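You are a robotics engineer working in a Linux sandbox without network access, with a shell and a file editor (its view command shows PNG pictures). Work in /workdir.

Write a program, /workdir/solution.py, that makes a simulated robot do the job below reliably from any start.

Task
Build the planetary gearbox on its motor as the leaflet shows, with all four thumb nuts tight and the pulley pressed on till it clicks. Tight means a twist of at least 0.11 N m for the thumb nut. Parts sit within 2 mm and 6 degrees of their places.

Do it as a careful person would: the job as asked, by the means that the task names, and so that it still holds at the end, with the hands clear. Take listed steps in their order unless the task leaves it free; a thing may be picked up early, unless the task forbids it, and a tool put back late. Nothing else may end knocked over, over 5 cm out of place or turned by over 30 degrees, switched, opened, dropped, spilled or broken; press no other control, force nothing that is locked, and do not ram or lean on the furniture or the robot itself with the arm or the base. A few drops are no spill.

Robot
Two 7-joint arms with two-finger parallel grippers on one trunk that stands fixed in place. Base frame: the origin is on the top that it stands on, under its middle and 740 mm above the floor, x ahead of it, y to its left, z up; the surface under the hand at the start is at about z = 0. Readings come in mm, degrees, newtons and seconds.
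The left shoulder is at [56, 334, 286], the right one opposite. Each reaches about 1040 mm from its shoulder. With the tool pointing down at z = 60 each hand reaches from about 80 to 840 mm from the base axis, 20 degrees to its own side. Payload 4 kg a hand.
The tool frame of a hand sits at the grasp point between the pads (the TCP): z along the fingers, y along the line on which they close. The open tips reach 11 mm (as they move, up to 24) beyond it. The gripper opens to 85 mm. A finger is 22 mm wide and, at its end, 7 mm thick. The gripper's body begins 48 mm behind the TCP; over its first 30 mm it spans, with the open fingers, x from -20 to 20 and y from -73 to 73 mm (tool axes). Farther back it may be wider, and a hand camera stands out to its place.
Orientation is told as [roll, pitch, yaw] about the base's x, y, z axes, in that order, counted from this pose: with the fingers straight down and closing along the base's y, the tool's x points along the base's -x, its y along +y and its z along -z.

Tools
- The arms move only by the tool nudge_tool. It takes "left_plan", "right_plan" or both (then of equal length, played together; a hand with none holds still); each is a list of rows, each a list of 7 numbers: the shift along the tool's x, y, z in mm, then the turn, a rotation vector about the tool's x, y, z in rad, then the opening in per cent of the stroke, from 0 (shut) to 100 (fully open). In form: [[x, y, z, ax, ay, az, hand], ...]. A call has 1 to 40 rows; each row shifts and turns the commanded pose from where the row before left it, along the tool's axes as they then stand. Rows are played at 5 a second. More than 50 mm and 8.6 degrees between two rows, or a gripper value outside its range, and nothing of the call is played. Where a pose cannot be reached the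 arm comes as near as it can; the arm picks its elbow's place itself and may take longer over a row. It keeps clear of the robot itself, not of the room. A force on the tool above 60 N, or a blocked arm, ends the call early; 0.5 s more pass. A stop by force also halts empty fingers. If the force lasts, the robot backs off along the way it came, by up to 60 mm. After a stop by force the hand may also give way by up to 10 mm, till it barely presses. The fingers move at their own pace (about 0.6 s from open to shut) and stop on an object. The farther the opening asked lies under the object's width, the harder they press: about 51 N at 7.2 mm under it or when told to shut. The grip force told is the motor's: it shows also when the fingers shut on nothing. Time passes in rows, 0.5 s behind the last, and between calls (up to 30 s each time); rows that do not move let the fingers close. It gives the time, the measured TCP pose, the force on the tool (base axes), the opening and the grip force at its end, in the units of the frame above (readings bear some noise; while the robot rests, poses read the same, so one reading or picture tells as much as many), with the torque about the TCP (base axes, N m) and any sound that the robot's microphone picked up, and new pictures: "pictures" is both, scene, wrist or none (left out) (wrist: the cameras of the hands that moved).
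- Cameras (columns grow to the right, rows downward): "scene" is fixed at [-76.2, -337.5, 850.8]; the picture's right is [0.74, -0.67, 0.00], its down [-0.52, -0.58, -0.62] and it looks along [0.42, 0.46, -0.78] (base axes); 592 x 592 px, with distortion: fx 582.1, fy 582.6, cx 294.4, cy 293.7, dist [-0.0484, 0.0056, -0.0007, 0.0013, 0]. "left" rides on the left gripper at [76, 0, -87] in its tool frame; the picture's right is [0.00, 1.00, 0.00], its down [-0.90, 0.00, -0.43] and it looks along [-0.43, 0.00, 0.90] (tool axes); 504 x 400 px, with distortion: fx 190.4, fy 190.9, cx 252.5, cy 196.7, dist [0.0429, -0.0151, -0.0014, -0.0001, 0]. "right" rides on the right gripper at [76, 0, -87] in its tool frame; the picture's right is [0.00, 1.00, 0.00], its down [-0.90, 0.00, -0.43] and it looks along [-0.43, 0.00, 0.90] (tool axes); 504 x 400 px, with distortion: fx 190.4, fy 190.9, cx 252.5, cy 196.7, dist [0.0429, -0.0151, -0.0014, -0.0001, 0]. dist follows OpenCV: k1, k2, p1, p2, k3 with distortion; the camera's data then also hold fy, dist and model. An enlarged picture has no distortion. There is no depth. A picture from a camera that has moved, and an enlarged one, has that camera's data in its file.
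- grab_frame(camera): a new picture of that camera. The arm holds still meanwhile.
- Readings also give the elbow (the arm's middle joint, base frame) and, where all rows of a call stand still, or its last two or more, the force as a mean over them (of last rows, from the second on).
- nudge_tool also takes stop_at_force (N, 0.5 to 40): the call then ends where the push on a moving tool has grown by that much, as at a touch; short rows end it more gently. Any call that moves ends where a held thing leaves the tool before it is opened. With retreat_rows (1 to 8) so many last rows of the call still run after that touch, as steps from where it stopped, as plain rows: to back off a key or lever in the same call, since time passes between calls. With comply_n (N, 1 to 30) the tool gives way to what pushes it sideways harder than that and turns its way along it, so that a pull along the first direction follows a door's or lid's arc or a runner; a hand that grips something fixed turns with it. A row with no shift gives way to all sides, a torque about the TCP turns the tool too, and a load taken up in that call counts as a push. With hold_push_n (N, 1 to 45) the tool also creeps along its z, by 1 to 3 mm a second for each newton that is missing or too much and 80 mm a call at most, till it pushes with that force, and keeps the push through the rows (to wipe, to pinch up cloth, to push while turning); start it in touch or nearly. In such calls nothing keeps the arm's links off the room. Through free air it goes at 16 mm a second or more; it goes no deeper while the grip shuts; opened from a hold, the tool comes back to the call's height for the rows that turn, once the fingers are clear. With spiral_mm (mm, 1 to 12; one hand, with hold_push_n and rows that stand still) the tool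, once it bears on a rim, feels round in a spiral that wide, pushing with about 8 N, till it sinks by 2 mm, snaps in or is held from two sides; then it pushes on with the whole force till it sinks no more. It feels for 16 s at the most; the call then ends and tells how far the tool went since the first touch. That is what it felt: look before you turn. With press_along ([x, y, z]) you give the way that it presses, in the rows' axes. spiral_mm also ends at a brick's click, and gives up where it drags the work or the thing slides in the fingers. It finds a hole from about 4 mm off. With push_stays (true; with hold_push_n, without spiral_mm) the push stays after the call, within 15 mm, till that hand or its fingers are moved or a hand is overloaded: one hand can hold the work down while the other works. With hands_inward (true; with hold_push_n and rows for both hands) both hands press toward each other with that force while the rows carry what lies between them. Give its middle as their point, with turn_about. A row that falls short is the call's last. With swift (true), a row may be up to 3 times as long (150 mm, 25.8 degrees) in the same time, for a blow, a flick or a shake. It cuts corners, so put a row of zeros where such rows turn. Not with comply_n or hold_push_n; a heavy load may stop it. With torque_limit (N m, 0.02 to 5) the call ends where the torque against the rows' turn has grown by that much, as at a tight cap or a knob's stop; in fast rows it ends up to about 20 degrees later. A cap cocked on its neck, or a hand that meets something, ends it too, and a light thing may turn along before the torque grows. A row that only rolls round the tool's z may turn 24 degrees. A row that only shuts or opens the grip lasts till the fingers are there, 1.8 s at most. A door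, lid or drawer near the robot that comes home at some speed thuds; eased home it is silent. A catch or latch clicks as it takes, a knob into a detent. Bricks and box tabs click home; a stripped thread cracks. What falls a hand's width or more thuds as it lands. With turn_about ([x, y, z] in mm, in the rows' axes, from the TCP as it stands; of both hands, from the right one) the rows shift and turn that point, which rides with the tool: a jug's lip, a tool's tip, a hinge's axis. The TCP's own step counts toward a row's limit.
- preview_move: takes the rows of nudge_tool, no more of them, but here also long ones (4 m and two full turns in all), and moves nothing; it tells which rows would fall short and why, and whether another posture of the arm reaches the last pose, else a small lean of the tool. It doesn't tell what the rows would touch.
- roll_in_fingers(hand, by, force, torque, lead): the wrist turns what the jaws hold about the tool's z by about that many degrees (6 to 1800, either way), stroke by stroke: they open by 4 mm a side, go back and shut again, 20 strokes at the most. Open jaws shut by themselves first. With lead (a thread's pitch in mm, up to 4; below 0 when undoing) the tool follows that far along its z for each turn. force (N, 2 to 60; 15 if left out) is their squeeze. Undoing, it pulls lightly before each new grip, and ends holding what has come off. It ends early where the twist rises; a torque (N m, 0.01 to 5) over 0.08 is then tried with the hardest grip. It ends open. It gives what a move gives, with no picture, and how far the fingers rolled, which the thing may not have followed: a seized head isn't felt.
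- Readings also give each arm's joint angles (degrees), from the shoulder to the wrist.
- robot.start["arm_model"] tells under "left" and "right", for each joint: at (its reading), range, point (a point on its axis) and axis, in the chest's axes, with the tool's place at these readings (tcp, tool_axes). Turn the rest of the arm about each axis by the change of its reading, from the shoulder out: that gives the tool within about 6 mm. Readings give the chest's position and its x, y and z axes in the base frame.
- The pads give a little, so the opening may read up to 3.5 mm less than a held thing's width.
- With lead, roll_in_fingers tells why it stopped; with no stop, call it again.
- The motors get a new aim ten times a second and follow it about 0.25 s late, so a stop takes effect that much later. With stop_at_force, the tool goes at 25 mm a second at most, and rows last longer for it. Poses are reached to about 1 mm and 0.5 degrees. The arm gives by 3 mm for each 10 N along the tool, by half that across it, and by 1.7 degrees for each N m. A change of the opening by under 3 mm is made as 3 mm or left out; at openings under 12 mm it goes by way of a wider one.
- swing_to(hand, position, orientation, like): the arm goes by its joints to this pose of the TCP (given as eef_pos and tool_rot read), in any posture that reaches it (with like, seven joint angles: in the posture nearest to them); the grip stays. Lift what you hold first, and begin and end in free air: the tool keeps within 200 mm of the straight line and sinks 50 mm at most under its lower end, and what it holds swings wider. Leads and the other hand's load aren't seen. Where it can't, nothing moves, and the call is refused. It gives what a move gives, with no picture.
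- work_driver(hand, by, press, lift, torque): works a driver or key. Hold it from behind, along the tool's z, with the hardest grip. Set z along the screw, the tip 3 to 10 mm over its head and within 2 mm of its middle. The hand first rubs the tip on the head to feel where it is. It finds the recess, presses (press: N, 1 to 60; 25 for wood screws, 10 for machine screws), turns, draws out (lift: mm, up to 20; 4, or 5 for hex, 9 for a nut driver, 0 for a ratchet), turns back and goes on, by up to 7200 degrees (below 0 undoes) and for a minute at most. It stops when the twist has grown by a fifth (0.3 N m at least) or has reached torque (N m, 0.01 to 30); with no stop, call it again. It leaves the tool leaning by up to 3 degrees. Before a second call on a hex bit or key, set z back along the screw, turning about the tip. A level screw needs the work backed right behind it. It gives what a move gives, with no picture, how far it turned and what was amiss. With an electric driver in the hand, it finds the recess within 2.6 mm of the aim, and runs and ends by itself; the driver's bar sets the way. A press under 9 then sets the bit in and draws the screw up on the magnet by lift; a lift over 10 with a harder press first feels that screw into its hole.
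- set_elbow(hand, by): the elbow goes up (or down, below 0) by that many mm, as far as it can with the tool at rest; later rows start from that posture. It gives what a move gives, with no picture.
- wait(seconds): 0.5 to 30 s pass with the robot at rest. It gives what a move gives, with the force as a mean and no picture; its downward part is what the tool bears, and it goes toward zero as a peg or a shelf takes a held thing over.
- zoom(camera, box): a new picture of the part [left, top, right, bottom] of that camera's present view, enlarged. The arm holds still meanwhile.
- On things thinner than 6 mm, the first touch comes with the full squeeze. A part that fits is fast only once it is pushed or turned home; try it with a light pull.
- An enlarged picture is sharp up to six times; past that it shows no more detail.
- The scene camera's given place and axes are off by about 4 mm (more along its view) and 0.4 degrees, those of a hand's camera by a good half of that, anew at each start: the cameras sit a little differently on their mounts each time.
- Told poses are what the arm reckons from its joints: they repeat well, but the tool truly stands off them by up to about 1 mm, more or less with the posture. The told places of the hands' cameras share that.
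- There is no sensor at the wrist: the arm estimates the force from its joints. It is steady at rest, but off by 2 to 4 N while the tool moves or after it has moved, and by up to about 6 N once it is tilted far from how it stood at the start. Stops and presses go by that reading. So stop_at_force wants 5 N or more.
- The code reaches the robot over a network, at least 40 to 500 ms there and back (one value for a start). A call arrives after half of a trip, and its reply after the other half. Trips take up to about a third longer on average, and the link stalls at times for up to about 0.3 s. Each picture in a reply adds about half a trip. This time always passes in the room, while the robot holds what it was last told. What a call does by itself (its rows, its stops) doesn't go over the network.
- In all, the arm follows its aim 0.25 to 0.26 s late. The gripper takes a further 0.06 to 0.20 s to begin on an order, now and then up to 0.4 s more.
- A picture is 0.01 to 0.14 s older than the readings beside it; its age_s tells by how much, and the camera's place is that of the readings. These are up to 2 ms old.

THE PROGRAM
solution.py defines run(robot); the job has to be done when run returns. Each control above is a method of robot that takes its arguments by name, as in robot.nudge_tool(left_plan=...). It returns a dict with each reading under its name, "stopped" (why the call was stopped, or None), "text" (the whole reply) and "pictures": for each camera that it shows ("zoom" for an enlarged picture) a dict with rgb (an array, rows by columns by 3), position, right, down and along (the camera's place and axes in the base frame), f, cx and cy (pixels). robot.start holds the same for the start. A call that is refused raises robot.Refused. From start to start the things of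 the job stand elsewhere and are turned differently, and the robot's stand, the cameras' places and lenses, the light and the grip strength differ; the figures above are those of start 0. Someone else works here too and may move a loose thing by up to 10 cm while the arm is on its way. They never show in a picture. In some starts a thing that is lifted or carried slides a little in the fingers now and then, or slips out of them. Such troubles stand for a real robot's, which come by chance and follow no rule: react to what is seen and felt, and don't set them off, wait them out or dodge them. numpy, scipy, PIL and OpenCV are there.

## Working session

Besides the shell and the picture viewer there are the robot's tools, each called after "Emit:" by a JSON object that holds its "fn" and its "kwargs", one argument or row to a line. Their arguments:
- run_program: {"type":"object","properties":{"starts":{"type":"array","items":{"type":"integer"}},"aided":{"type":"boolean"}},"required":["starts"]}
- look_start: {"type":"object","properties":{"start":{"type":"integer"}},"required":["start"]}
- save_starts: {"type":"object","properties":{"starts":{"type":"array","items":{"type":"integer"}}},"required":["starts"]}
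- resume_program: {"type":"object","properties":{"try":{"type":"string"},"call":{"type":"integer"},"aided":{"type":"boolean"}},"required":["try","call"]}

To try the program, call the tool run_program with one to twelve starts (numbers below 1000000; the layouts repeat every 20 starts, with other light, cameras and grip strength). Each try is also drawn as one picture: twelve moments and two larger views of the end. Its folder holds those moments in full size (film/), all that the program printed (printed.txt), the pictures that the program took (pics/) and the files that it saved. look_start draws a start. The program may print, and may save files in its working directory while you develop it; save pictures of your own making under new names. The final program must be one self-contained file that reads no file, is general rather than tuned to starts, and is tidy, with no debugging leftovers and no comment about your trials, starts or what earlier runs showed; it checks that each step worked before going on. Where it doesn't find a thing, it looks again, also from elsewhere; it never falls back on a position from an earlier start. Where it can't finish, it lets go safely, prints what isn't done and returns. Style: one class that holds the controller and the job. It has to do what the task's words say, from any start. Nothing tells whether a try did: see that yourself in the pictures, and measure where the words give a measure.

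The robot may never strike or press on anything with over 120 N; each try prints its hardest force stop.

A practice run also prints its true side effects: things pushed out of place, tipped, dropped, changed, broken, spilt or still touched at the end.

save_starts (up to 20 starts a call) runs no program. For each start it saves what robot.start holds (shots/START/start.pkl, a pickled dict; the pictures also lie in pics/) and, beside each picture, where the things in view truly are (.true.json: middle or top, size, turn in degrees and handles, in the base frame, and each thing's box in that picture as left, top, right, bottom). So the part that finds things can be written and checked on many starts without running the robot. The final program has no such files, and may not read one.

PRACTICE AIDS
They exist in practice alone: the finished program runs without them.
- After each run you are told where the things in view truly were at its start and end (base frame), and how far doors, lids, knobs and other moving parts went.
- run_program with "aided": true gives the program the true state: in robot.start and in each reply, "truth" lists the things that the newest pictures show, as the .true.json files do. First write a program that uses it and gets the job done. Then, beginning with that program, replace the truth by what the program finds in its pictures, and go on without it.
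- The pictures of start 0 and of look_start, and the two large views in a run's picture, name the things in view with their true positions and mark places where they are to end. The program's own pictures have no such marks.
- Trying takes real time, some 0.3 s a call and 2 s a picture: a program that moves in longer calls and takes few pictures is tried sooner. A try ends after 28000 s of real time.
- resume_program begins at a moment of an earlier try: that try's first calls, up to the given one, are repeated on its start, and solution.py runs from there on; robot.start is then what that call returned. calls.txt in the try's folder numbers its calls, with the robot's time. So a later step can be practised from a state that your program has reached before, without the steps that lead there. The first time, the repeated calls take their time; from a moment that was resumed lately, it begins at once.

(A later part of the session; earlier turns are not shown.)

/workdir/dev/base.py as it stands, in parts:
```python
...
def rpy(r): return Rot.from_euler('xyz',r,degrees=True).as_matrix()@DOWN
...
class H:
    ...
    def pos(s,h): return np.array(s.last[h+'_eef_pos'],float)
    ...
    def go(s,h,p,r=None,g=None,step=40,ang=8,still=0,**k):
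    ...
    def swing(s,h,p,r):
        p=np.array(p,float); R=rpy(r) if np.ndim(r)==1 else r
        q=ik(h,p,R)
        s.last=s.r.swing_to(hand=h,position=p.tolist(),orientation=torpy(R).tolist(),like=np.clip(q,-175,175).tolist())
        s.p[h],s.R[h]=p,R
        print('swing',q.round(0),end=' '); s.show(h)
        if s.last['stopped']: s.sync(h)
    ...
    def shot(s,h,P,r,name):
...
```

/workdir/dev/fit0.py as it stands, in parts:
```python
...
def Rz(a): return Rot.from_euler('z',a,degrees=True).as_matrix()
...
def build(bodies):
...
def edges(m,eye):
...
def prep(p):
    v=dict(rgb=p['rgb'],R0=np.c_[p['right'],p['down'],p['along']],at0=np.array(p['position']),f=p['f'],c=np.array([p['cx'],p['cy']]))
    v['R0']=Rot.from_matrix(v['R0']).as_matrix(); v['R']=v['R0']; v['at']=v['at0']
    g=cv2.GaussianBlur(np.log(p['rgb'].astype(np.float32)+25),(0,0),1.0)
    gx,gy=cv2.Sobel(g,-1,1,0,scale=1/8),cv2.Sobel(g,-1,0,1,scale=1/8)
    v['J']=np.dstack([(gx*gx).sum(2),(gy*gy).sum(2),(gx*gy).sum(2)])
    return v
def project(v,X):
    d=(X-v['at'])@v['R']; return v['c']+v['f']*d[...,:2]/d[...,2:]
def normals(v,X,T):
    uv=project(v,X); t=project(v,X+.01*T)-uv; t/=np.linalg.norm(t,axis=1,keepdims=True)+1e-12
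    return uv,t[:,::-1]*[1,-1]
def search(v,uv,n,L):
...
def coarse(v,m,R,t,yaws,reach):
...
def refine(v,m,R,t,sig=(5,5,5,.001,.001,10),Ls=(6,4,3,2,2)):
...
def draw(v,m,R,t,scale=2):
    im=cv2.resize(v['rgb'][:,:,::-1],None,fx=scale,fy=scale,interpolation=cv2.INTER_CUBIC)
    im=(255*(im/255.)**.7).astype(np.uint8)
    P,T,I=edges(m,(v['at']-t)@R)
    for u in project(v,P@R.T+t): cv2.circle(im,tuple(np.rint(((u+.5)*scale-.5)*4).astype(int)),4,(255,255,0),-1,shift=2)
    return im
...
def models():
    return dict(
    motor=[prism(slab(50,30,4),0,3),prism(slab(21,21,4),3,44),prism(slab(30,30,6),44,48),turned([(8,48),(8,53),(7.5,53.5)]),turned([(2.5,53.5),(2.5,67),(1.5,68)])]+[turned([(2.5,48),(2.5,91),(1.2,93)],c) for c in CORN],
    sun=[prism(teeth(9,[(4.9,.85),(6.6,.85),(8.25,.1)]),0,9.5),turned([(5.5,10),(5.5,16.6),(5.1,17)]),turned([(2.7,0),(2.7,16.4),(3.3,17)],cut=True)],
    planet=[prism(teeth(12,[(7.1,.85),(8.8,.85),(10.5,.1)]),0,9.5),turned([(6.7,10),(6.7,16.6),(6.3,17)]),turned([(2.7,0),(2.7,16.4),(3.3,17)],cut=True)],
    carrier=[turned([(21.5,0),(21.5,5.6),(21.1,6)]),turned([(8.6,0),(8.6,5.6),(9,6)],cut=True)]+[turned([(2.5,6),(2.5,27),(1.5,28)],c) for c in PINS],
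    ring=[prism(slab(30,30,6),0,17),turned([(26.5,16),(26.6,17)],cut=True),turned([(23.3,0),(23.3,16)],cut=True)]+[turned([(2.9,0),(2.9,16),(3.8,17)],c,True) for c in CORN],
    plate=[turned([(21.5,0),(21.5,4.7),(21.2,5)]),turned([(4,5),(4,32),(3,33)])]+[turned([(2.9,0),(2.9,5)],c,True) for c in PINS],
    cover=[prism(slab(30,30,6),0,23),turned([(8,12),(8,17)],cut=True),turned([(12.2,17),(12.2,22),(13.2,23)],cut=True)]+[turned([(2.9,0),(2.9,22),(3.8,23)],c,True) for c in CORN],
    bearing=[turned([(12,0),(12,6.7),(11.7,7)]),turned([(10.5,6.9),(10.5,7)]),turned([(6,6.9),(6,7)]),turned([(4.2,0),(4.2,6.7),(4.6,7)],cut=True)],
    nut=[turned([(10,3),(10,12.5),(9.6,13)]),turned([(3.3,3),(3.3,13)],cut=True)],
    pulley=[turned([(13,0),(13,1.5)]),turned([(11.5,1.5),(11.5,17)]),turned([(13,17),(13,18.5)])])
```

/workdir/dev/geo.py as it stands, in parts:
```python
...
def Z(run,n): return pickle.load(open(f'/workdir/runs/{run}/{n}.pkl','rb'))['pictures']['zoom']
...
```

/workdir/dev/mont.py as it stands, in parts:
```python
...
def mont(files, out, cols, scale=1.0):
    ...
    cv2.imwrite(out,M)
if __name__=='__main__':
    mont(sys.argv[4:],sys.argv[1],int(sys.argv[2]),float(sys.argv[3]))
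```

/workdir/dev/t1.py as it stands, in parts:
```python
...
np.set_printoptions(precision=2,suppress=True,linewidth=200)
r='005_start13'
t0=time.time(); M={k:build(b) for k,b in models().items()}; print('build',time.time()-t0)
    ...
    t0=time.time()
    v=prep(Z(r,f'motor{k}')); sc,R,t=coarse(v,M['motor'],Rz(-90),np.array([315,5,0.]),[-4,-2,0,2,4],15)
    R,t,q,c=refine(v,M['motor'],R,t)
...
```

View /workdir/dev/m.png

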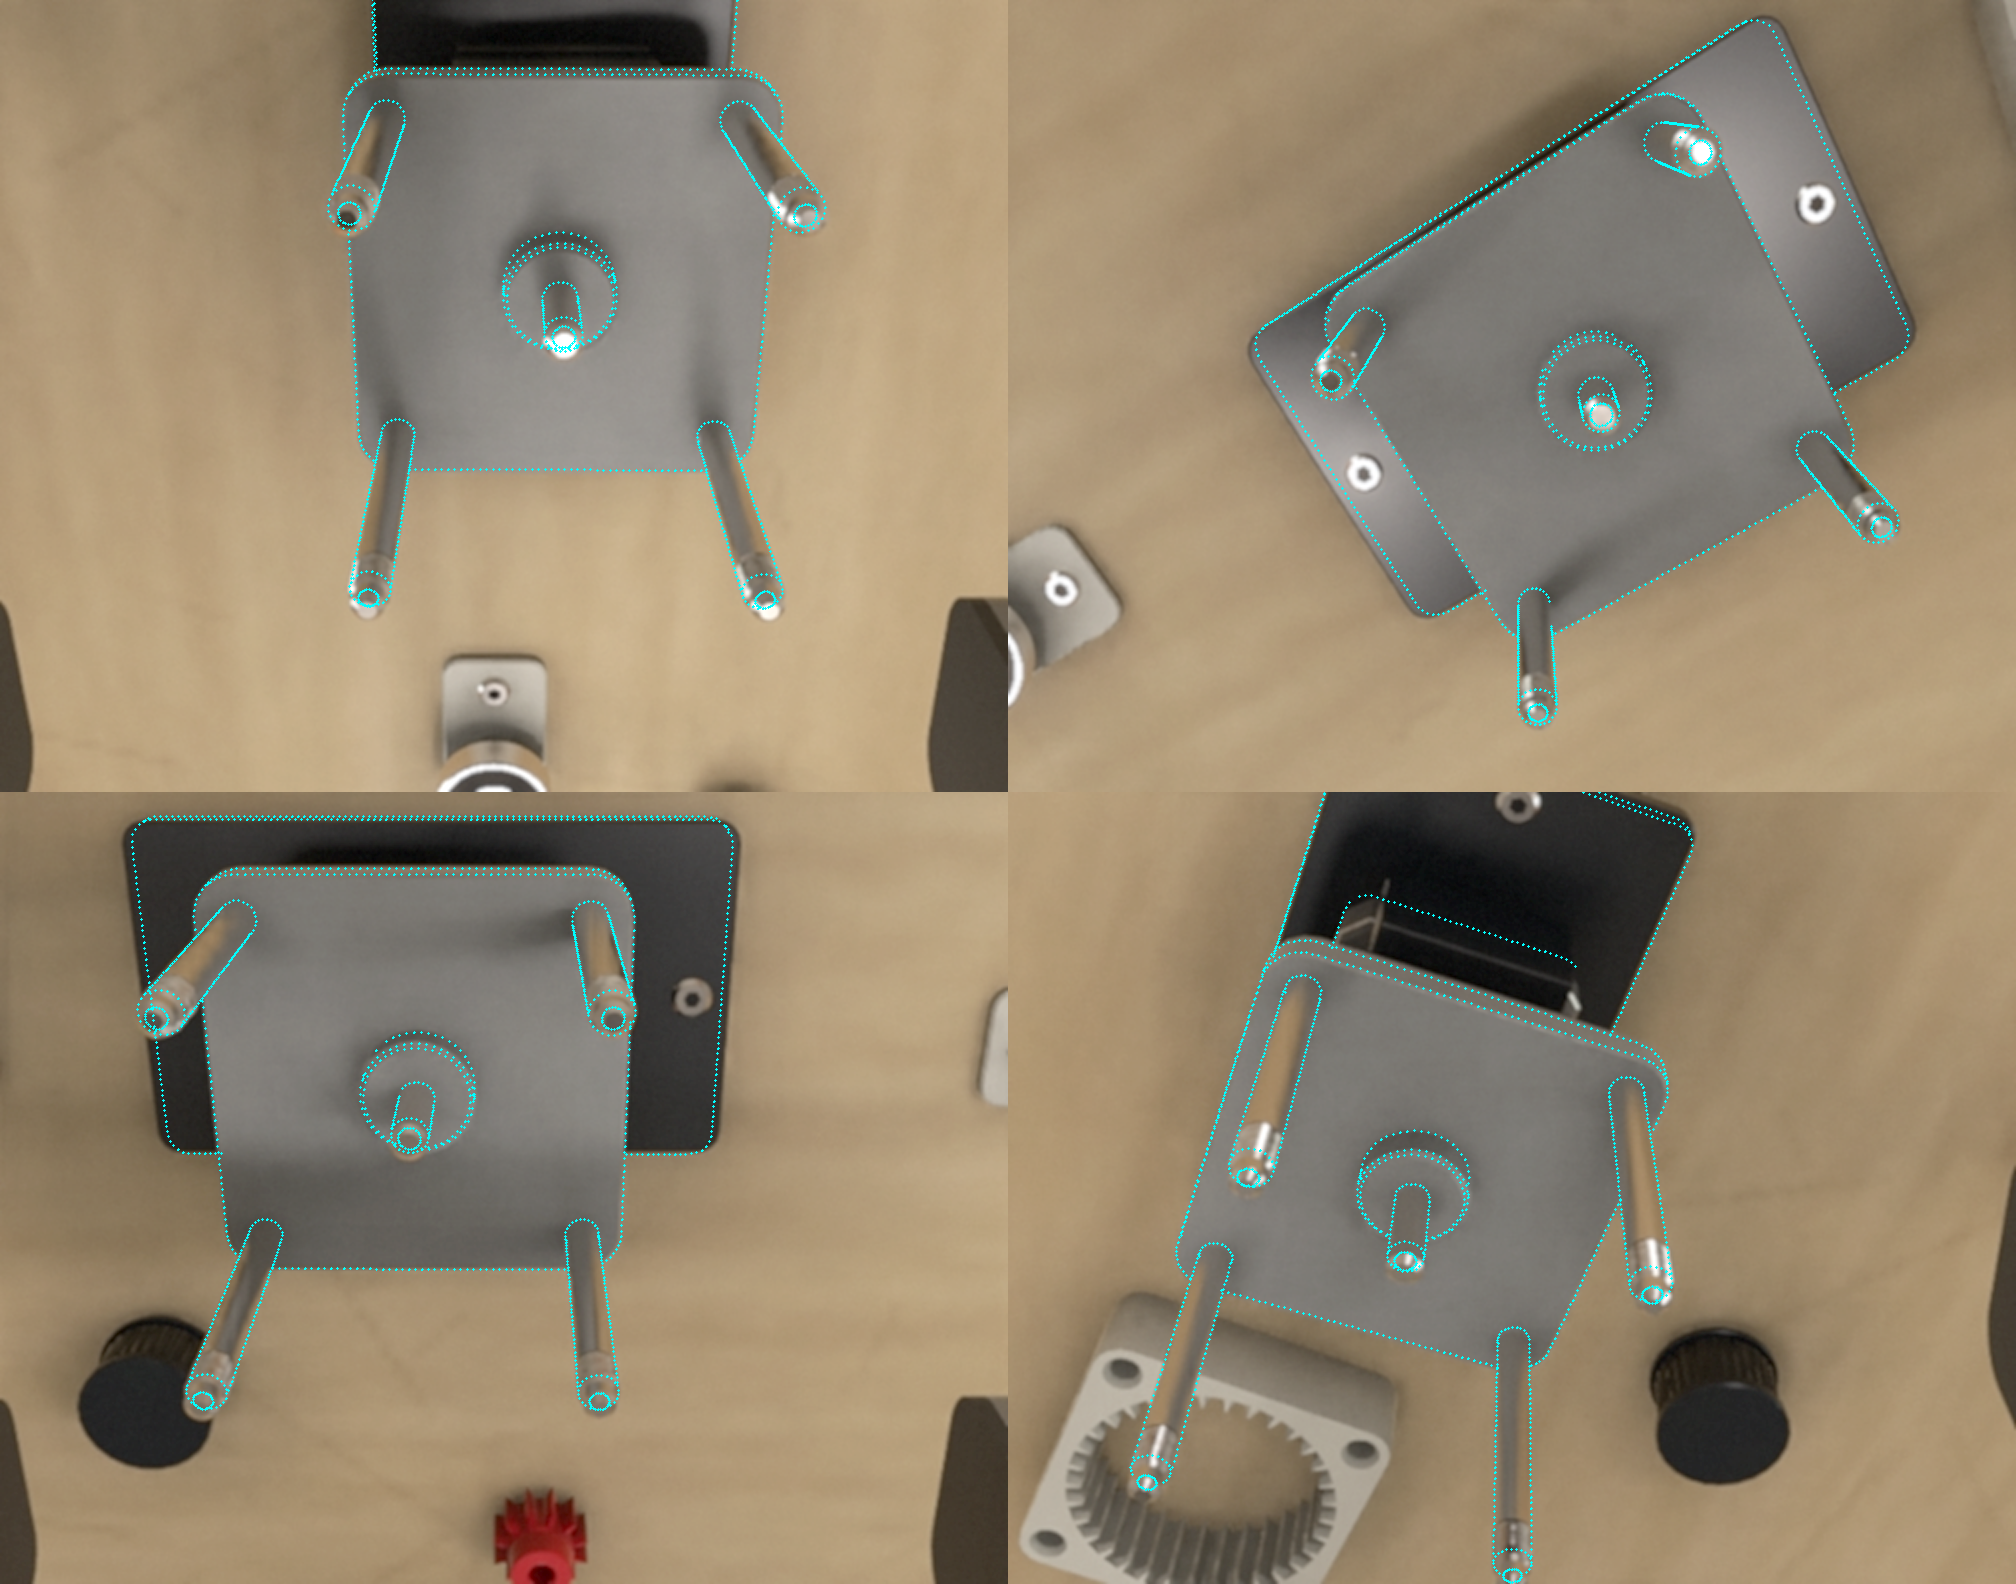

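```bash
cd /workdir; cat > dev/dims.py <<'E'
import sys; sys.path.insert(0,'/workdir/dev')
from geo import Z; from mont import mont; from fit0 import *
import time, pickle
np.set_printoptions(precision=2,suppress=True,linewidth=200)
def setcal(v,cal):
    v['R']=v['R0']@Rot.from_rotvec(cal[3:]).as_matrix(); v['at']=v['at0']+v['R0']@cal[:3]+v.get('e',0)
def bundle(vs,m,R,t,cal,freecal,group=lambda i:i,zsig=.3,vsig=.15,Ls=(6,5,4,3,3,2,2,2),fixed=(),each=None):
    ids=sorted({group(i) for i in set(m['I'])}); D=np.zeros((len(ids),2)); cal=cal.copy(); nv=len(vs)
    for v in vs: v['e']=np.zeros(3)
    t0=t.copy()
    for it,L in enumerate(Ls):
        As=[];bs=[];ws=[];gs=[]
        for j,v in enumerate(vs):
            setcal(v,cal)
            P,T,I=edges(m,(v['at']-t)@R); G=np.array([ids.index(group(i)) if i%10!=9 else -1 for i in I]); out=np.cross(T,[0,0,1.]); cur=G>=0
            P=P+cur[:,None]*(out*D[G,:1]+np.array([0,0,1])*D[G,1:])
            X=P@R.T+t
            vv=v
            if it==0 and each is not None: vv=dict(v,at=v['at']+t-each[j])
            uv,n=normals(vv,X,T@R.T); off,w=search(v,uv,n,L); off=off+((uv-project(v,X))*n).sum(1)
            d=(X-v['at'])@v['R']; gc=np.c_[n,-(n*d[:,:2]).sum(1)/d[:,2]]*v['f']/d[:,2:]; g=gc@v['R'].T
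            A=np.zeros((len(P),10+3*nv+2*len(ids)))
            A[:,:3]=g;A[:,3]=np.cross(X-t,g)[:,2];A[:,4:7]=-gc;A[:,7:10]=-np.cross(d,gc);A[:,10+3*j:13+3*j]=-g
            k=np.flatnonzero(cur); A[k,10+3*nv+2*G[k]]=(g*(out@R.T)).sum(1)[k]; A[k,11+3*nv+2*G[k]]=(g@R[:,2])[k]
            As.append(A);bs.append(off);ws.append(w);gs.append(G)
        A,b,w,G=map(np.concatenate,(As,bs,ws,gs))
        dsig=np.array([[1e-4,1e-4] if (i in fixed or it==0) else [.6,.6] for i in ids])
        sig=np.r_[20,20,zsig,1,np.array([3,3,3,.005,.005,.005])*(1 if freecal else 1e-4),[vsig]*3*nv,dsig.ravel()]
        x=np.r_[0,0,t[2],0,cal if freecal else np.zeros(6),np.concatenate([v['e'] for v in vs]),D.ravel()]
        dx=np.zeros(len(x))
        for k in range(5):
            ww=w/(1+((b-A@dx)/(L/3 if k or it else 99))**2)/4
            Hs=A.T@(A*ww[:,None])+np.diag(sig**-2)
            dx=np.linalg.solve(Hs,A.T@(ww*b)-x/sig**2)
        t=t+dx[:3];R=Rz(np.degrees(dx[3]))@R;cal+=dx[4:10];D+=dx[10+3*nv:].reshape(-1,2)
        for j,v in enumerate(vs): v['e']=v['e']+dx[10+3*j:13+3*j]; setcal(v,cal)
    sd=np.sqrt(np.diag(np.linalg.inv(Hs))); res=b-A@dx
    print(' t',t,'yaw',Rot.from_matrix(R).as_euler('xyz',degrees=True)[2].round(2),'cal',cal[:3],np.degrees(cal[3:]),'sd',sd[4:7],'e',np.array([v['e'] for v in vs]).round(2).tolist())
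    for k,i in enumerate(ids):
        s=G==k
        if s.sum()>15: print('   curve',i,'z',m['P'][m['I']==i][0,2],'n',s.sum(),'q',np.mean(w[s]*(abs(res[s])<1.2)).round(2),'dr,dz',D[k],'+-',sd[10+3*nv+2*k:12+3*nv+2*k])
    return R,t,cal
if __name__=='__main__':
    r='005_start13'; M={k:build(b) for k,b in models().items()}
    vs=[prep(Z(r,f'motor{k}')) for k in range(8)]; each=[]
    for v in vs:
        sc,R,t=coarse(v,M['motor'],Rz(-90),np.array([315,5,0.]),[0],15); R,t,q,c=refine(v,M['motor'],R,t); each.append(t)
    R,t,cal=bundle(vs,M['motor'],R,np.mean(each,0),np.zeros(6),True,group=lambda i:50+i%10 if i>=50 else i,each=each)
    np.save('/workdir/dev/cal13r.npy',cal)
E
sed -i 's/slab(50,30,4),0,3/slab(52,30,4),0,3/; s/(2.5,91),(1.2,93)/(2.5,92),(1.2,94)/; s/(2.5,67),(1.5,68)/(2.5,68),(1.5,69)/' dev/fit0.py; python3 dev/dims.py
```

```text
 t [319.58  10.42  -0.  ] yaw -90.0 cal [2.44 1.28 1.1 ] [ 0.23 -0.04  0.26] sd [0.12 0.19 0.33] e [[-0.02, 0.02, 0.03], [0.08, 0.07, -0.07], [0.1, -0.26, 0.12], [-0.11, 0.14, -0.0], [-0.16, -0.03, -0.1], [0.18, 0.02, -0.01], [-0.02, 0.17, 0.08], [-0.04, -0.13, -0.04]]
   curve 0 z 0.0 n 666 q 0.63 dr,dz [-0.16  0.99] +- [0.05 0.34]
   curve 1 z 3.0 n 1462 q 0.69 dr,dz [-0.12 -1.32] +- [0.04 0.23]
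   curve 10 z 3.0 n 130 q 0.66 dr,dz [ 0.38 -0.29] +- [0.16 0.52]
   curve 20 z 44.0 n 493 q 0.93 dr,dz [ 0.14 -1.73] +- [0.05 0.25]
   curve 21 z 48.0 n 1709 q 0.8 dr,dz [ 0.02 -0.46] +- [0.03 0.19]
   curve 30 z 48.0 n 174 q 0.58 dr,dz [ 0.3  -0.22] +- [0.09 0.33]
   curve 31 z 53.0 n 366 q 0.64 dr,dz [0.41 0.08] +- [0.04 0.23]
   curve 32 z 53.5 n 361 q 0.62 dr,dz [-0.12  0.55] +- [0.04 0.25]
   curve 40 z 53.5 n 107 q 0.32 dr,dz [-0.09  0.09] +- [0.13 0.44]
   curve 41 z 68.0 n 192 q 0.49 dr,dz [-0.4   0.13] +- [0.06 0.25]
   curve 42 z 69.0 n 192 q 0.72 dr,dz [0.17 1.05] +- [0.05 0.25]
   curve 50 z 48.0 n 431 q 0.39 dr,dz [-0.03 -0.24] +- [0.07 0.29]
   curve 51 z 92.0 n 742 q 0.5 dr,dz [-0.08  0.57] +- [0.03 0.2 ]
   curve 52 z 94.0 n 768 q 0.67 dr,dz [-0.17  0.79] +- [0.02 0.19]
```

```bash
cd /workdir; cat > dev/t2.py <<'E'
from dims import *
M={k:build(b) for k,b in models().items()}
cal={'r':np.load('/workdir/dev/cal13r.npy'),'l':np.zeros(6)}
parts={'ring':(331,118,0,85,90),'planet':(201,-10,0,106,30),'cover':(165,-159,0,109,90),'bearing':(310,-115,11,0,0),'nut':(310,-249,0,0,0),'pulley':(242,67,0,0,0),'carrier':(300,252,0,168,120),'sun':(383,267,0,-134,40),'plate':(199,181,0,-101,120)}
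ims=[]
for n,(x,y,z,yaw,per) in parts.items():
    h='l' if n in('carrier','sun','plate') else 'r'
    vs=[prep(Z('005_start13',f'{n}{k}')) for k in range(3)]
    if n not in('bearing','nut','pulley'): vs+=[prep(Z('004_start13',n+k)) for k in ('_top','_side')]
    each=[]
    for v in vs:
        setcal(v,cal[h])
        sc,R,t=coarse(v,M[n],Rz(yaw),np.array([x,y,z*1.]),np.arange(-per/2,per/2+.1,2.5),8); R,t,q,c=refine(v,M[n],R,t,sig=(5,5,.01,.001,.001,10)); each.append(t)
    print(n,'true',x,y,yaw)
    grp={'ring':30,'cover':30,'carrier':20,'plate':20}.get(n,99)
    R,t,c=bundle(vs,M[n],R,np.mean(each,0)*[1,1,0]+[0,0,z*0],cal[h],n=='carrier',group=lambda i:grp+i%10 if i>=grp else i,each=each,zsig=.01) if n!='bearing' else (R,t,cal[h])
    if n=='carrier': cal['l']=c; np.save('/workdir/dev/cal13l.npy',c)
    ims.append(draw(vs[2],M[n],R,t,1.33))
mont(ims,'/workdir/dev/m.png',3,1)
E
cd dev; python3 t2.py | cut -c1-150
```

```text
ring true 331 118 85
 t [330.39 118.36  -0.  ] yaw 85.08 cal [2.44 1.28 1.1 ] [ 0.23 -0.04  0.26] sd [0. 0. 0.] e [[-0.02, 0.16, 0.03], [-0.33, -0.11, 0.03], [0.15, -0.05,
   curve 0 z 0.0 n 301 q 0.86 dr,dz [-0.15 -0.85] +- [0.05 0.17]
   curve 1 z 17.0 n 1200 q 0.9 dr,dz [-0.29 -1.31] +- [0.02 0.11]
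   curve 10 z 16.0 n 960 q 0.73 dr,dz [-0.05 -0.28] +- [0.02 0.11]
   curve 11 z 17.0 n 960 q 0.74 dr,dz [-0.15 -1.27] +- [0.02 0.11]
   curve 20 z 0.0 n 694 q 0.33 dr,dz [ 0.22 -1.1 ] +- [0.05 0.18]
   curve 21 z 16.0 n 960 q 0.29 dr,dz [ 0.08 -0.48] +- [0.03 0.14]
   curve 30 z 0.0 n 114 q 0.77 dr,dz [-0.05 -0.1 ] +- [0.08 0.51]
   curve 31 z 16.0 n 480 q 0.87 dr,dz [-0.16 -1.75] +- [0.02 0.12]
   curve 32 z 17.0 n 480 q 0.8 dr,dz [-0.11 -1.24] +- [0.02 0.11]
planet true 201 -10 106
 t [200.54  -9.27  -0.  ] yaw 105.69 cal [2.44 1.28 1.1 ] [ 0.23 -0.04  0.26] sd [0. 0. 0.] e [[-0.17, 0.25, 0.13], [-0.45, -0.21, -0.02], [0.4, -0.2,
   curve 0 z 0.0 n 236 q 0.5 dr,dz [ 0.2 -0.2] +- [0.03 0.18]
   curve 1 z 9.5 n 549 q 0.41 dr,dz [ 0.07 -1.58] +- [0.02 0.15]
   curve 10 z 10.0 n 103 q 0.64 dr,dz [-0.09 -0.91] +- [0.04 0.17]
   curve 11 z 16.6 n 200 q 0.69 dr,dz [-0.2  -1.55] +- [0.02 0.14]
   curve 12 z 17.0 n 200 q 0.77 dr,dz [-0.12 -1.46] +- [0.02 0.14]
   curve 20 z 0.0 n 49 q 0.61 dr,dz [-0.04  0.08] +- [0.05 0.59]
   curve 21 z 16.4 n 120 q 0.81 dr,dz [-0.   -1.33] +- [0.02 0.14]
   curve 22 z 17.0 n 120 q 0.75 dr,dz [-0.07 -1.33] +- [0.03 0.15]
cover true 165 -159 109
 t [ 164.74 -158.28   -0.  ] yaw 109.36 cal [2.44 1.28 1.1 ] [ 0.23 -0.04  0.26] sd [0. 0. 0.] e [[-0.19, 0.07, 0.25], [-0.48, 0.01, -0.06], [-0.03, -
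   curve 0 z 0.0 n 297 q 0.79 dr,dz [-0.02 -0.34] +- [0.07 0.37]
   curve 1 z 23.0 n 1200 q 0.8 dr,dz [-0.32 -1.59] +- [0.02 0.13]
   curve 10 z 12.0 n 188 q 0.87 dr,dz [-0.08  0.15] +- [0.04 0.23]
   curve 11 z 17.0 n 240 q 0.95 dr,dz [-0.16 -2.25] +- [0.03 0.17]
   curve 20 z 17.0 n 307 q 0.87 dr,dz [ 0.06 -2.1 ] +- [0.04 0.23]
   curve 21 z 22.0 n 395 q 0.72 dr,dz [-0.2  -0.85] +- [0.03 0.17]
   curve 22 z 23.0 n 395 q 0.89 dr,dz [-0.22 -1.4 ] +- [0.02 0.15]
   curve 30 z 0.0 n 99 q 0.59 dr,dz [-0.19 -0.04] +- [0.1  0.57]
   curve 31 z 22.0 n 480 q 0.92 dr,dz [-0.12 -1.21] +- [0.02 0.13]
   curve 32 z 23.0 n 480 q 0.61 dr,dz [-0.15 -1.16] +- [0.03 0.15]
bearing true 310 -115 0
nut true 310 -249 0
 t [ 309.52 -248.98   -0.  ] yaw 54.73 cal [2.44 1.28 1.1 ] [ 0.23 -0.04  0.26] sd [0. 0. 0.] e [[-0.02, 0.25, 0.1], [-0.08, -0.01, 0.0], [0.1, -0.24,
   curve 0 z 3.0 n 66 q 0.59 dr,dz [-0.26 -0.02] +- [0.07 0.26]
   curve 1 z 12.5 n 180 q 0.57 dr,dz [-0.19 -1.65] +- [0.03 0.2 ]
   curve 2 z 13.0 n 180 q 0.98 dr,dz [-0.25 -1.57] +- [0.02 0.19]
   curve 10 z 3.0 n 39 q 0.48 dr,dz [0.13 0.05] +- [0.06 0.5 ]
   curve 11 z 13.0 n 72 q 1.0 dr,dz [-0.01 -1.44] +- [0.03 0.2 ]
pulley true 242 67 0
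 t [240.74  67.56  -0.  ] yaw 14.69 cal [2.44 1.28 1.1 ] [ 0.23 -0.04  0.26] sd [0. 0. 0.] e [[0.12, 0.17, 0.03], [-0.4, -0.0, -0.01], [0.28, -0.17, 0
   curve 0 z 0.0 n 129 q 0.46 dr,dz [0.19 0.68] +- [0.05 0.25]
   curve 1 z 1.5 n 154 q 0.44 dr,dz [ 0.24 -0.51] +- [0.04 0.25]
   curve 10 z 1.5 n 63 q 0.46 dr,dz [ 0.24 -0.48] +- [0.09 0.3 ]
   curve 20 z 17.0 n 153 q 0.79 dr,dz [-0.06 -1.47] +- [0.03 0.21]
   curve 21 z 18.5 n 234 q 0.75 dr,dz [-0.17 -1.39] +- [0.02 0.19]
carrier true 300 252 168
 t [299.76 251.76  -0.  ] yaw 138.25 cal [0.62 0.08 3.97] [ 0.23  0.09 -0.14] sd [0.16 0.18 0.21] e [[-0.28, -0.42, -0.17], [-0.11, 0.17, -0.1], [-0.2
   curve 0 z 0.0 n 123 q 0.64 dr,dz [-0.14  0.22] +- [0.08 0.29]
   curve 1 z 5.6 n 457 q 0.9 dr,dz [ 0.02 -0.21] +- [0.02 0.18]
   curve 2 z 6.0 n 455 q 0.9 dr,dz [ 0.42 -0.61] +- [0.02 0.18]
   curve 10 z 0.0 n 199 q 0.68 dr,dz [0.21 0.77] +- [0.04 0.21]
   curve 11 z 5.6 n 264 q 0.93 dr,dz [ 0.18 -0.19] +- [0.02 0.18]
   curve 12 z 6.0 n 265 q 0.92 dr,dz [-0.22 -0.58] +- [0.02 0.18]
   curve 20 z 6.0 n 190 q 0.9 dr,dz [ 0.02 -0.05] +- [0.03 0.2 ]
   curve 21 z 27.0 n 360 q 0.87 dr,dz [0.06 0.07] +- [0.02 0.18]
   curve 22 z 28.0 n 360 q 0.78 dr,dz [-0.    0.09] +- [0.02 0.18]
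sun true 383 267 -134
 t [383.48 266.79  -0.  ] yaw -133.66 cal [0.62 0.08 3.97] [ 0.23  0.09 -0.14] sd [0. 0. 0.] e [[-0.36, -0.46, -0.18], [-0.03, 0.19, -0.02], [-0.09, 0
   curve 0 z 0.0 n 185 q 0.49 dr,dz [0.17 0.61] +- [0.03 0.19]
   curve 1 z 9.5 n 301 q 0.48 dr,dz [ 0.16 -0.76] +- [0.02 0.15]
   curve 10 z 10.0 n 83 q 0.76 dr,dz [0.25 0.01] +- [0.04 0.18]
   curve 11 z 16.6 n 165 q 0.88 dr,dz [ 0.14 -0.56] +- [0.02 0.14]
   curve 12 z 17.0 n 165 q 0.72 dr,dz [ 0.23 -0.45] +- [0.02 0.14]
   curve 20 z 0.0 n 48 q 0.87 dr,dz [0.09 0.01] +- [0.04 0.6 ]
   curve 21 z 16.4 n 120 q 0.92 dr,dz [ 0.02 -0.35] +- [0.02 0.14]
   curve 22 z 17.0 n 120 q 0.74 dr,dz [-0.02 -0.37] +- [0.03 0.15]
plate true 199 181 -101
 t [199.16 180.55   0.  ] yaw -131.4 cal [0.62 0.08 3.97] [ 0.23  0.09 -0.14] sd [0. 0. 0.] e [[-0.44, -0.18, -0.26], [0.14, 0.22, -0.16], [0.04, 0.32
   curve 0 z 0.0 n 157 q 0.4 dr,dz [-0.17 -0.03] +- [0.07 0.26]
   curve 1 z 4.7 n 473 q 0.88 dr,dz [0.04 0.69] +- [0.02 0.14]
   curve 2 z 5.0 n 473 q 0.88 dr,dz [0.34 0.39] +- [0.02 0.14]
   curve 10 z 5.0 n 41 q 0.95 dr,dz [-0.16  0.46] +- [0.09 0.31]
   curve 11 z 32.0 n 120 q 0.98 dr,dz [-0.03 -0.12] +- [0.03 0.15]
   curve 12 z 33.0 n 120 q 0.87 dr,dz [-0.09 -0.03] +- [0.03 0.15]
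   curve 20 z 0.0 n 222 q 0.56 dr,dz [-0.1   0.66] +- [0.04 0.22]
   curve 21 z 5.0 n 327 q 0.86 dr,dz [-0.08  0.41] +- [0.02 0.15]
```

View /workdir/dev/m.png

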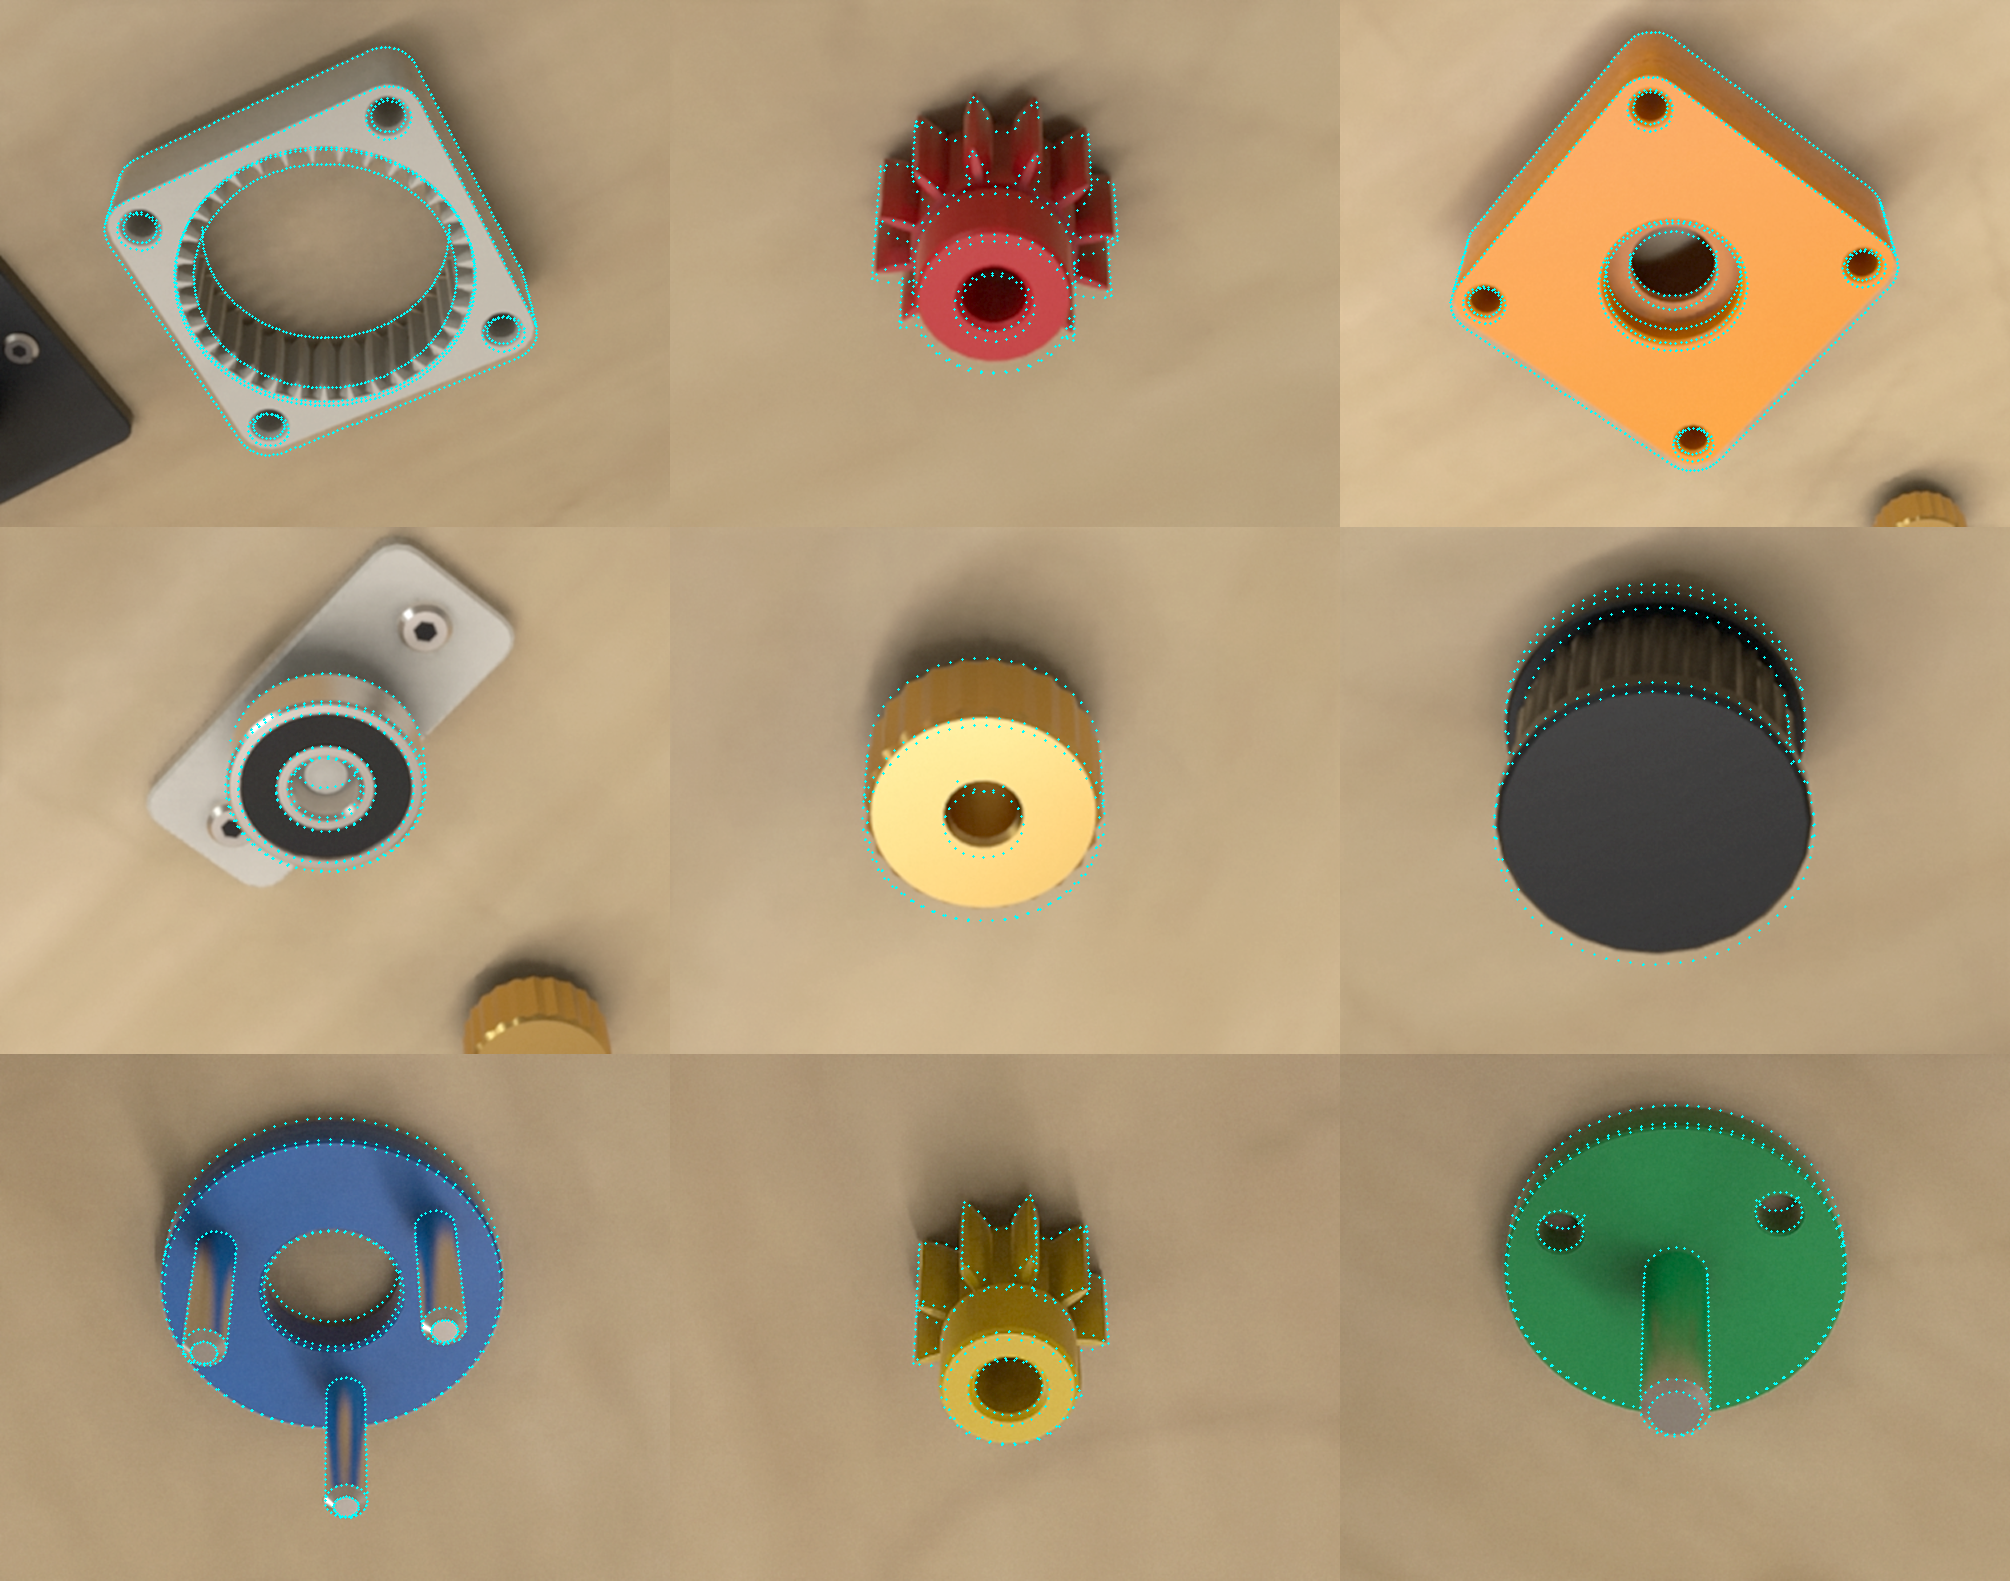

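```bash
cd /workdir; cat dev/base.py > solution.py; cat >> solution.py <<'E'
def run(robot):
    h=H(robot)
    h.swing('left',[350,310,300],[0,0,-90])
    h.swing('right',[400,-260,110],[0,0,-90])
    for w in (0,10,20,30,45,60,72,85):
        h.go('right',[400,-260,40],g=w/.85,still=3)
        h.go('right',[400,-260,0],step=1,stop_at_force=8)
        h.last=robot.wait(seconds=.5); print('TOUCH',w,h.last['right_width'],h.pos('right'),h.last['right_contact_force'])
        h.go('right',h.p['right']+[0,0,-3],step=1,still=2); print('TOUCH2',w,h.last['right_width'],h.pos('right'),h.last['right_contact_force'])
    h.go('right',[400,-260,60])
    h.go('right',[400,-260,200])
    # the left camera looks at the right hand from the side
    h.swing('left',[330,130,330],[0,0,-90])
    h.swing('left',[330,130,330],rpy([0,-64.5,-90]))
    for k,(yaw,w) in enumerate(((-90,85),(-180,85),(-180,40),(-180,12),(-90,12))):
        h.swing('right',[330,-100,240],[0,0,yaw]); h.go('right',h.p['right'],g=w/.85,still=3)
        h.shot('left',[330,-100,320],125,f'hand{k}')
        h.shot('left',[330,-100,250],50,f'tip{k}')
        pickle.dump(h.last,open(f'st{k}.pkl','wb'))
        h.shot('right',h.p['right']-[0,0,15],50 if w>30 else 25,f'own{k}')
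E
```

```text
(no output)
```

Emit:
{"fn": "run_program", "kwargs": {
  "starts": [13],
  "aided": true
}}

```text
start 13: the program ran to its end; ended at 125 s after 63 calls; force stops 0; side effects: none; picture: runs/006_start13/film.png
truly, at the start (base frame, mm): sun gear middle [383.0, 267.0, 9.0], turned -134.0 degrees; planet carrier middle [300.0, 252.0, 14.0], turned 168.0 degrees; ring gear middle [331.0, 118.0, 9.0], turned 85.0 degrees; planet gear middle [201.0, -10.0, 9.0], turned 106.0 degrees; planet gear middle [150.0, 122.0, 9.0], turned -64.0 degrees; planet gear middle [140.0, -23.0, 9.0], turned 9.0 degrees; output plate middle [199.0, 181.0, 17.0], turned -101.0 degrees; gearbox cover middle [165.0, -159.0, 12.0], turned 109.0 degrees; output bearing middle [310.0, -115.0, 15.0], turned -90.0 degrees; thumb nut middle [310.0, -249.0, 7.0], turned 126.0 degrees; thumb nut middle [363.0, -133.0, 7.0], turned -38.0 degrees; thumb nut middle [460.0, -146.0, 7.0], turned -133.0 degrees; thumb nut middle [251.0, -151.0, 7.0], turned -135.0 degrees; belt pulley middle [242.0, 67.0, 9.0], turned -9.0 degrees; leaflet middle [606.0, -22.0, 133.0], turned -89.0 degrees
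truly, at the end (base frame, mm): sun gear middle [383.0, 267.0, 9.0], turned -134.0 degrees; planet carrier middle [300.0, 252.0, 14.0], turned 168.0 degrees; ring gear middle [331.0, 118.0, 9.0], turned 85.0 degrees; planet gear middle [201.0, -10.0, 9.0], turned 106.0 degrees; planet gear middle [150.0, 122.0, 9.0], turned -64.0 degrees; planet gear middle [140.0, -23.0, 9.0], turned 9.0 degrees; output plate middle [199.0, 181.0, 17.0], turned -101.0 degrees; gearbox cover middle [165.0, -159.0, 12.0], turned 109.0 degrees; output bearing middle [310.0, -115.0, 15.0], turned -90.0 degrees; thumb nut middle [310.0, -249.0, 7.0], turned 126.0 degrees; thumb nut middle [363.0, -133.0, 7.0], turned -38.0 degrees; thumb nut middle [460.0, -146.0, 7.0], turned -133.0 degrees; thumb nut middle [251.0, -151.0, 7.0], turned -135.0 degrees; belt pulley middle [242.0, 67.0, 9.0], turned -9.0 degrees; leaflet middle [606.0, -22.0, 133.0], turned -89.0 degrees
err [-0.6  0.   0.9] [0.2, 0.1, -90.2] F [0.7, 0.5, 1.9] T [-0.13, -0.01, -0.11] w 85.2 0.1 J [  9  30  -3 124   4  26  75] 
t 94.9 r cmd [ 400. -260.  200.] err [-0.6 -0.5  0. ] [0.2, 0.1, -90.2] F [1.2, 0.4, 0.6] T [-0.06, 0.18, 0.16] w 85.2 0.0 J [  6  13  -6 114   2  53  76] 
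swing [  37.    4.    0.   98.    0.   78. -127.] t 97.3 l cmd [330. 130. 330.] err [-0.3 -0.2 -0.5] [-0.1, 0.0, -90.1] F [0.3, 0.7, 0.0] T [-0.06, 0.22, -0.02] w 85.2 0.1 J [  31    4   -5   98    0   78 -127] 
swing [-16.  10.   0. 129. -61.  81. -40.] t 102.4 l cmd [330. 130. 330.] err [ 0.2 -0.1  0.2] [-0.4, -64.5, -89.7] F [-4.2, -0.4, 1.3] T [0.1, -0.12, 0.26] w 85.2 0.1 J [-14  10   2 129 -61  82 -40] 
swing [ 40.  11.   0. 108.   0.  62.  50.] t 104.5 r cmd [ 330. -100.  240.] err [0.3 0.2 0.5] [0.1, 0.0, -90.2] F [-0.2, -1.5, -0.9] T [0.2, -0.16, -0.13] w 85.2 0.0 J [ 38  11  -3 108   1  62  49] 
t 105.9 r cmd [ 330. -100.  240.] err [ 0.6 -0.1  0.3] [0.0, 0.0, -90.2] F [-0.4, -1.6, -0.9] T [0.21, -0.18, -0.13] w 85.2 0.1 J [ 38  11  -3 108   1  62  49] 
swing [ 40.  11.   0. 108.  -0.  62. -40.] t 111.4 r cmd [ 330. -100.  240.] err [-0.2  0.3  0.5] [0.1, 0.0, -179.9] F [1.7, 1.1, 2.0] T [-0.21, 0.2, -0.17] w 85.2 0.0 J [ 41  11   0 108   0  62 -40] 
t 112.7 r cmd [ 330. -100.  240.] err [-0.2  0.3  0.5] [0.1, 0.0, -179.8] F [1.7, 0.9, 1.9] T [-0.19, 0.22, -0.17] w 85.2 0.0 J [ 41  11   0 108   0  62 -40] 
swing [ 40.  11.   0. 108.  -0.  62. -40.] t 113.7 r cmd [ 330. -100.  240.] err [-0.2  0.3  0.5] [0.1, 0.0, -179.8] F [1.6, 1.0, 1.8] T [-0.21, 0.21, -0.17] w 85.2 0.0 J [ 41  11   0 108   0  62 -40] 
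t 115.5 r cmd [ 330. -100.  240.] err [-0.2  0.3  0.4] [0.1, 0.0, -179.8] F [1.8, 0.8, 1.9] T [-0.16, 0.23, -0.17] w 40.3 0.1 J [ 41  11   0 108   0  62 -40] 
swing [ 40.  11.   0. 108.  -0.  62. -40.] t 116.5 r cmd [ 330. -100.  240.] err [-0.2  0.3  0.4] [0.1, 0.0, -179.8] F [1.7, 1.0, 2.0] T [-0.19, 0.22, -0.17] w 40.3 0.0 J [ 41  11   0 108   0  62 -40] 
t 118.2 r cmd [ 330. -100.  240.] err [-0.2  0.3  0.4] [0.1, 0.0, -179.8] F [1.7, 0.9, 2.0] T [-0.19, 0.22, -0.16] w 11.5 0.0 J [ 41  11   0 108   0  62 -40] 
swing [ 40.  11.   0. 108.   0.  62.  50.] t 123.8 r cmd [ 330. -100.  240.] err [-0.1 -0.1 -0.4] [-0.1, -0.1, -89.9] F [-0.3, 1.0, 0.1] T [-0.29, -0.03, 0.1] w 11.5 0.0 J [ 39  11  -1 108   0  62  50] 
t 125.1 r cmd [ 330. -100.  240.] err [-0.1 -0.2 -0.3] [-0.1, -0.1, -90.0] F [-0.3, 1.2, 0.2] T [-0.31, -0.04, 0.1] w 11.5 0.1 J [ 39  11  -1 108   0  62  50]
```

```bash
cd /workdir; d=$(ls -d runs/*_start13 | tail -1); echo $d; grep -E 'TOUCH|Error|stopp' $d/printed.txt | cut -c1-120 | grep -v '^t '; cd dev; cat > t3.py <<'E'
from dims import *
import glob
r=sorted(glob.glob('/workdir/runs/*_start13'))[-1].split('/')[-1]
cal=np.load('cal13l.npy'); ims=[]
for n in ('hand0','hand1','hand3','tip1','tip2','tip3','tip4'):
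    v=prep(Z(r,n)); setcal(v,cal); st=pickle.load(open(f'/workdir/runs/{r}/st{n[-1]}.pkl','rb')); p=np.array(st['right_eef_pos'])
    s=1 if n[0]=='h' else .4
    a,b=np.meshgrid(np.arange(-130,130,.4)*s,np.arange(200,-50,-.4)*s-(0 if s==1 else 10))
    uv=project(v,p+np.stack([a,0*a,b],-1)).astype(np.float32)
    im=cv2.remap(v['rgb'][:,:,::-1].copy(),uv[...,0],uv[...,1],cv2.INTER_CUBIC); im=(255*(im/255.)**.5).astype(np.uint8)
    g=20 if s==1 else 10
    for x in range(-120,121,g):
        c=int((x/s+130)/.4)
        if 0<=c<im.shape[1]: im[::3,c]=(0,255,255); cv2.putText(im,str(x),(c,12),0,.4,(255,255,255))
    for z in range(-40,200,g):
        c=int((200-(z+(0 if s==1 else 10))/s)/.4)
        if 0<=c<im.shape[0]: im[c,::3]=(0,255,255); cv2.putText(im,str(z),(0,c),0,.4,(255,255,255))
    ims.append(im)
mont([ims[i] for i in (0,1,2,4,5,6)],'m.png',3,1)
E
python3 t3.py
```

```text
runs/006_start13
TOUCH 0 0.0 [ 400.3 -259.6   23.9] [0.1, 0.4, 2.0]
TOUCH2 0 0.0 [ 400.2 -259.6   23.9] [-1.2, 0.0, 9.5]
TOUCH 10 9.9 [ 400.3 -260.8   24.2] [-0.6, 0.7, 1.5]
TOUCH2 10 9.9 [ 400.2 -260.8   24.2] [0.4, 0.8, 8.7]
TOUCH 20 20.1 [ 399.7 -259.3   24.1] [1.6, -0.9, 0.7]
TOUCH2 20 20.1 [ 399.8 -259.3   24.1] [1.6, -1.3, 7.5]
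TOUCH 30 30.1 [ 399.9 -259.9   23.5] [-0.2, 1.0, 1.6]
TOUCH2 30 30.1 [ 400.  -259.9   23.4] [0.1, 0.9, 8.6]
TOUCH 45 45.3 [ 399.8 -260.7   21.8] [0.9, -0.2, 3.4]
TOUCH2 45 45.3 [ 400.  -260.7   21.8] [-0.3, -0.6, 10.9]
TOUCH 60 60.5 [ 399.8 -259.9   18.8] [0.0, 1.8, 0.9]
TOUCH2 60 60.8 [ 400.  -259.9   18.7] [-1.1, 1.5, 8.0]
TOUCH 72 72.8 [ 400.7 -259.7   15.5] [-0.2, 1.8, 2.9]
TOUCH2 72 73.2 [ 400.7 -259.7   15.3] [-0.1, 1.6, 9.6]
TOUCH 85 85.2 [ 399.7 -260.2   10.8] [-1.1, 0.1, 0.5]
TOUCH2 85 85.6 [ 399.9 -260.1   10.7] [-2.2, -0.2, 7.8]
```

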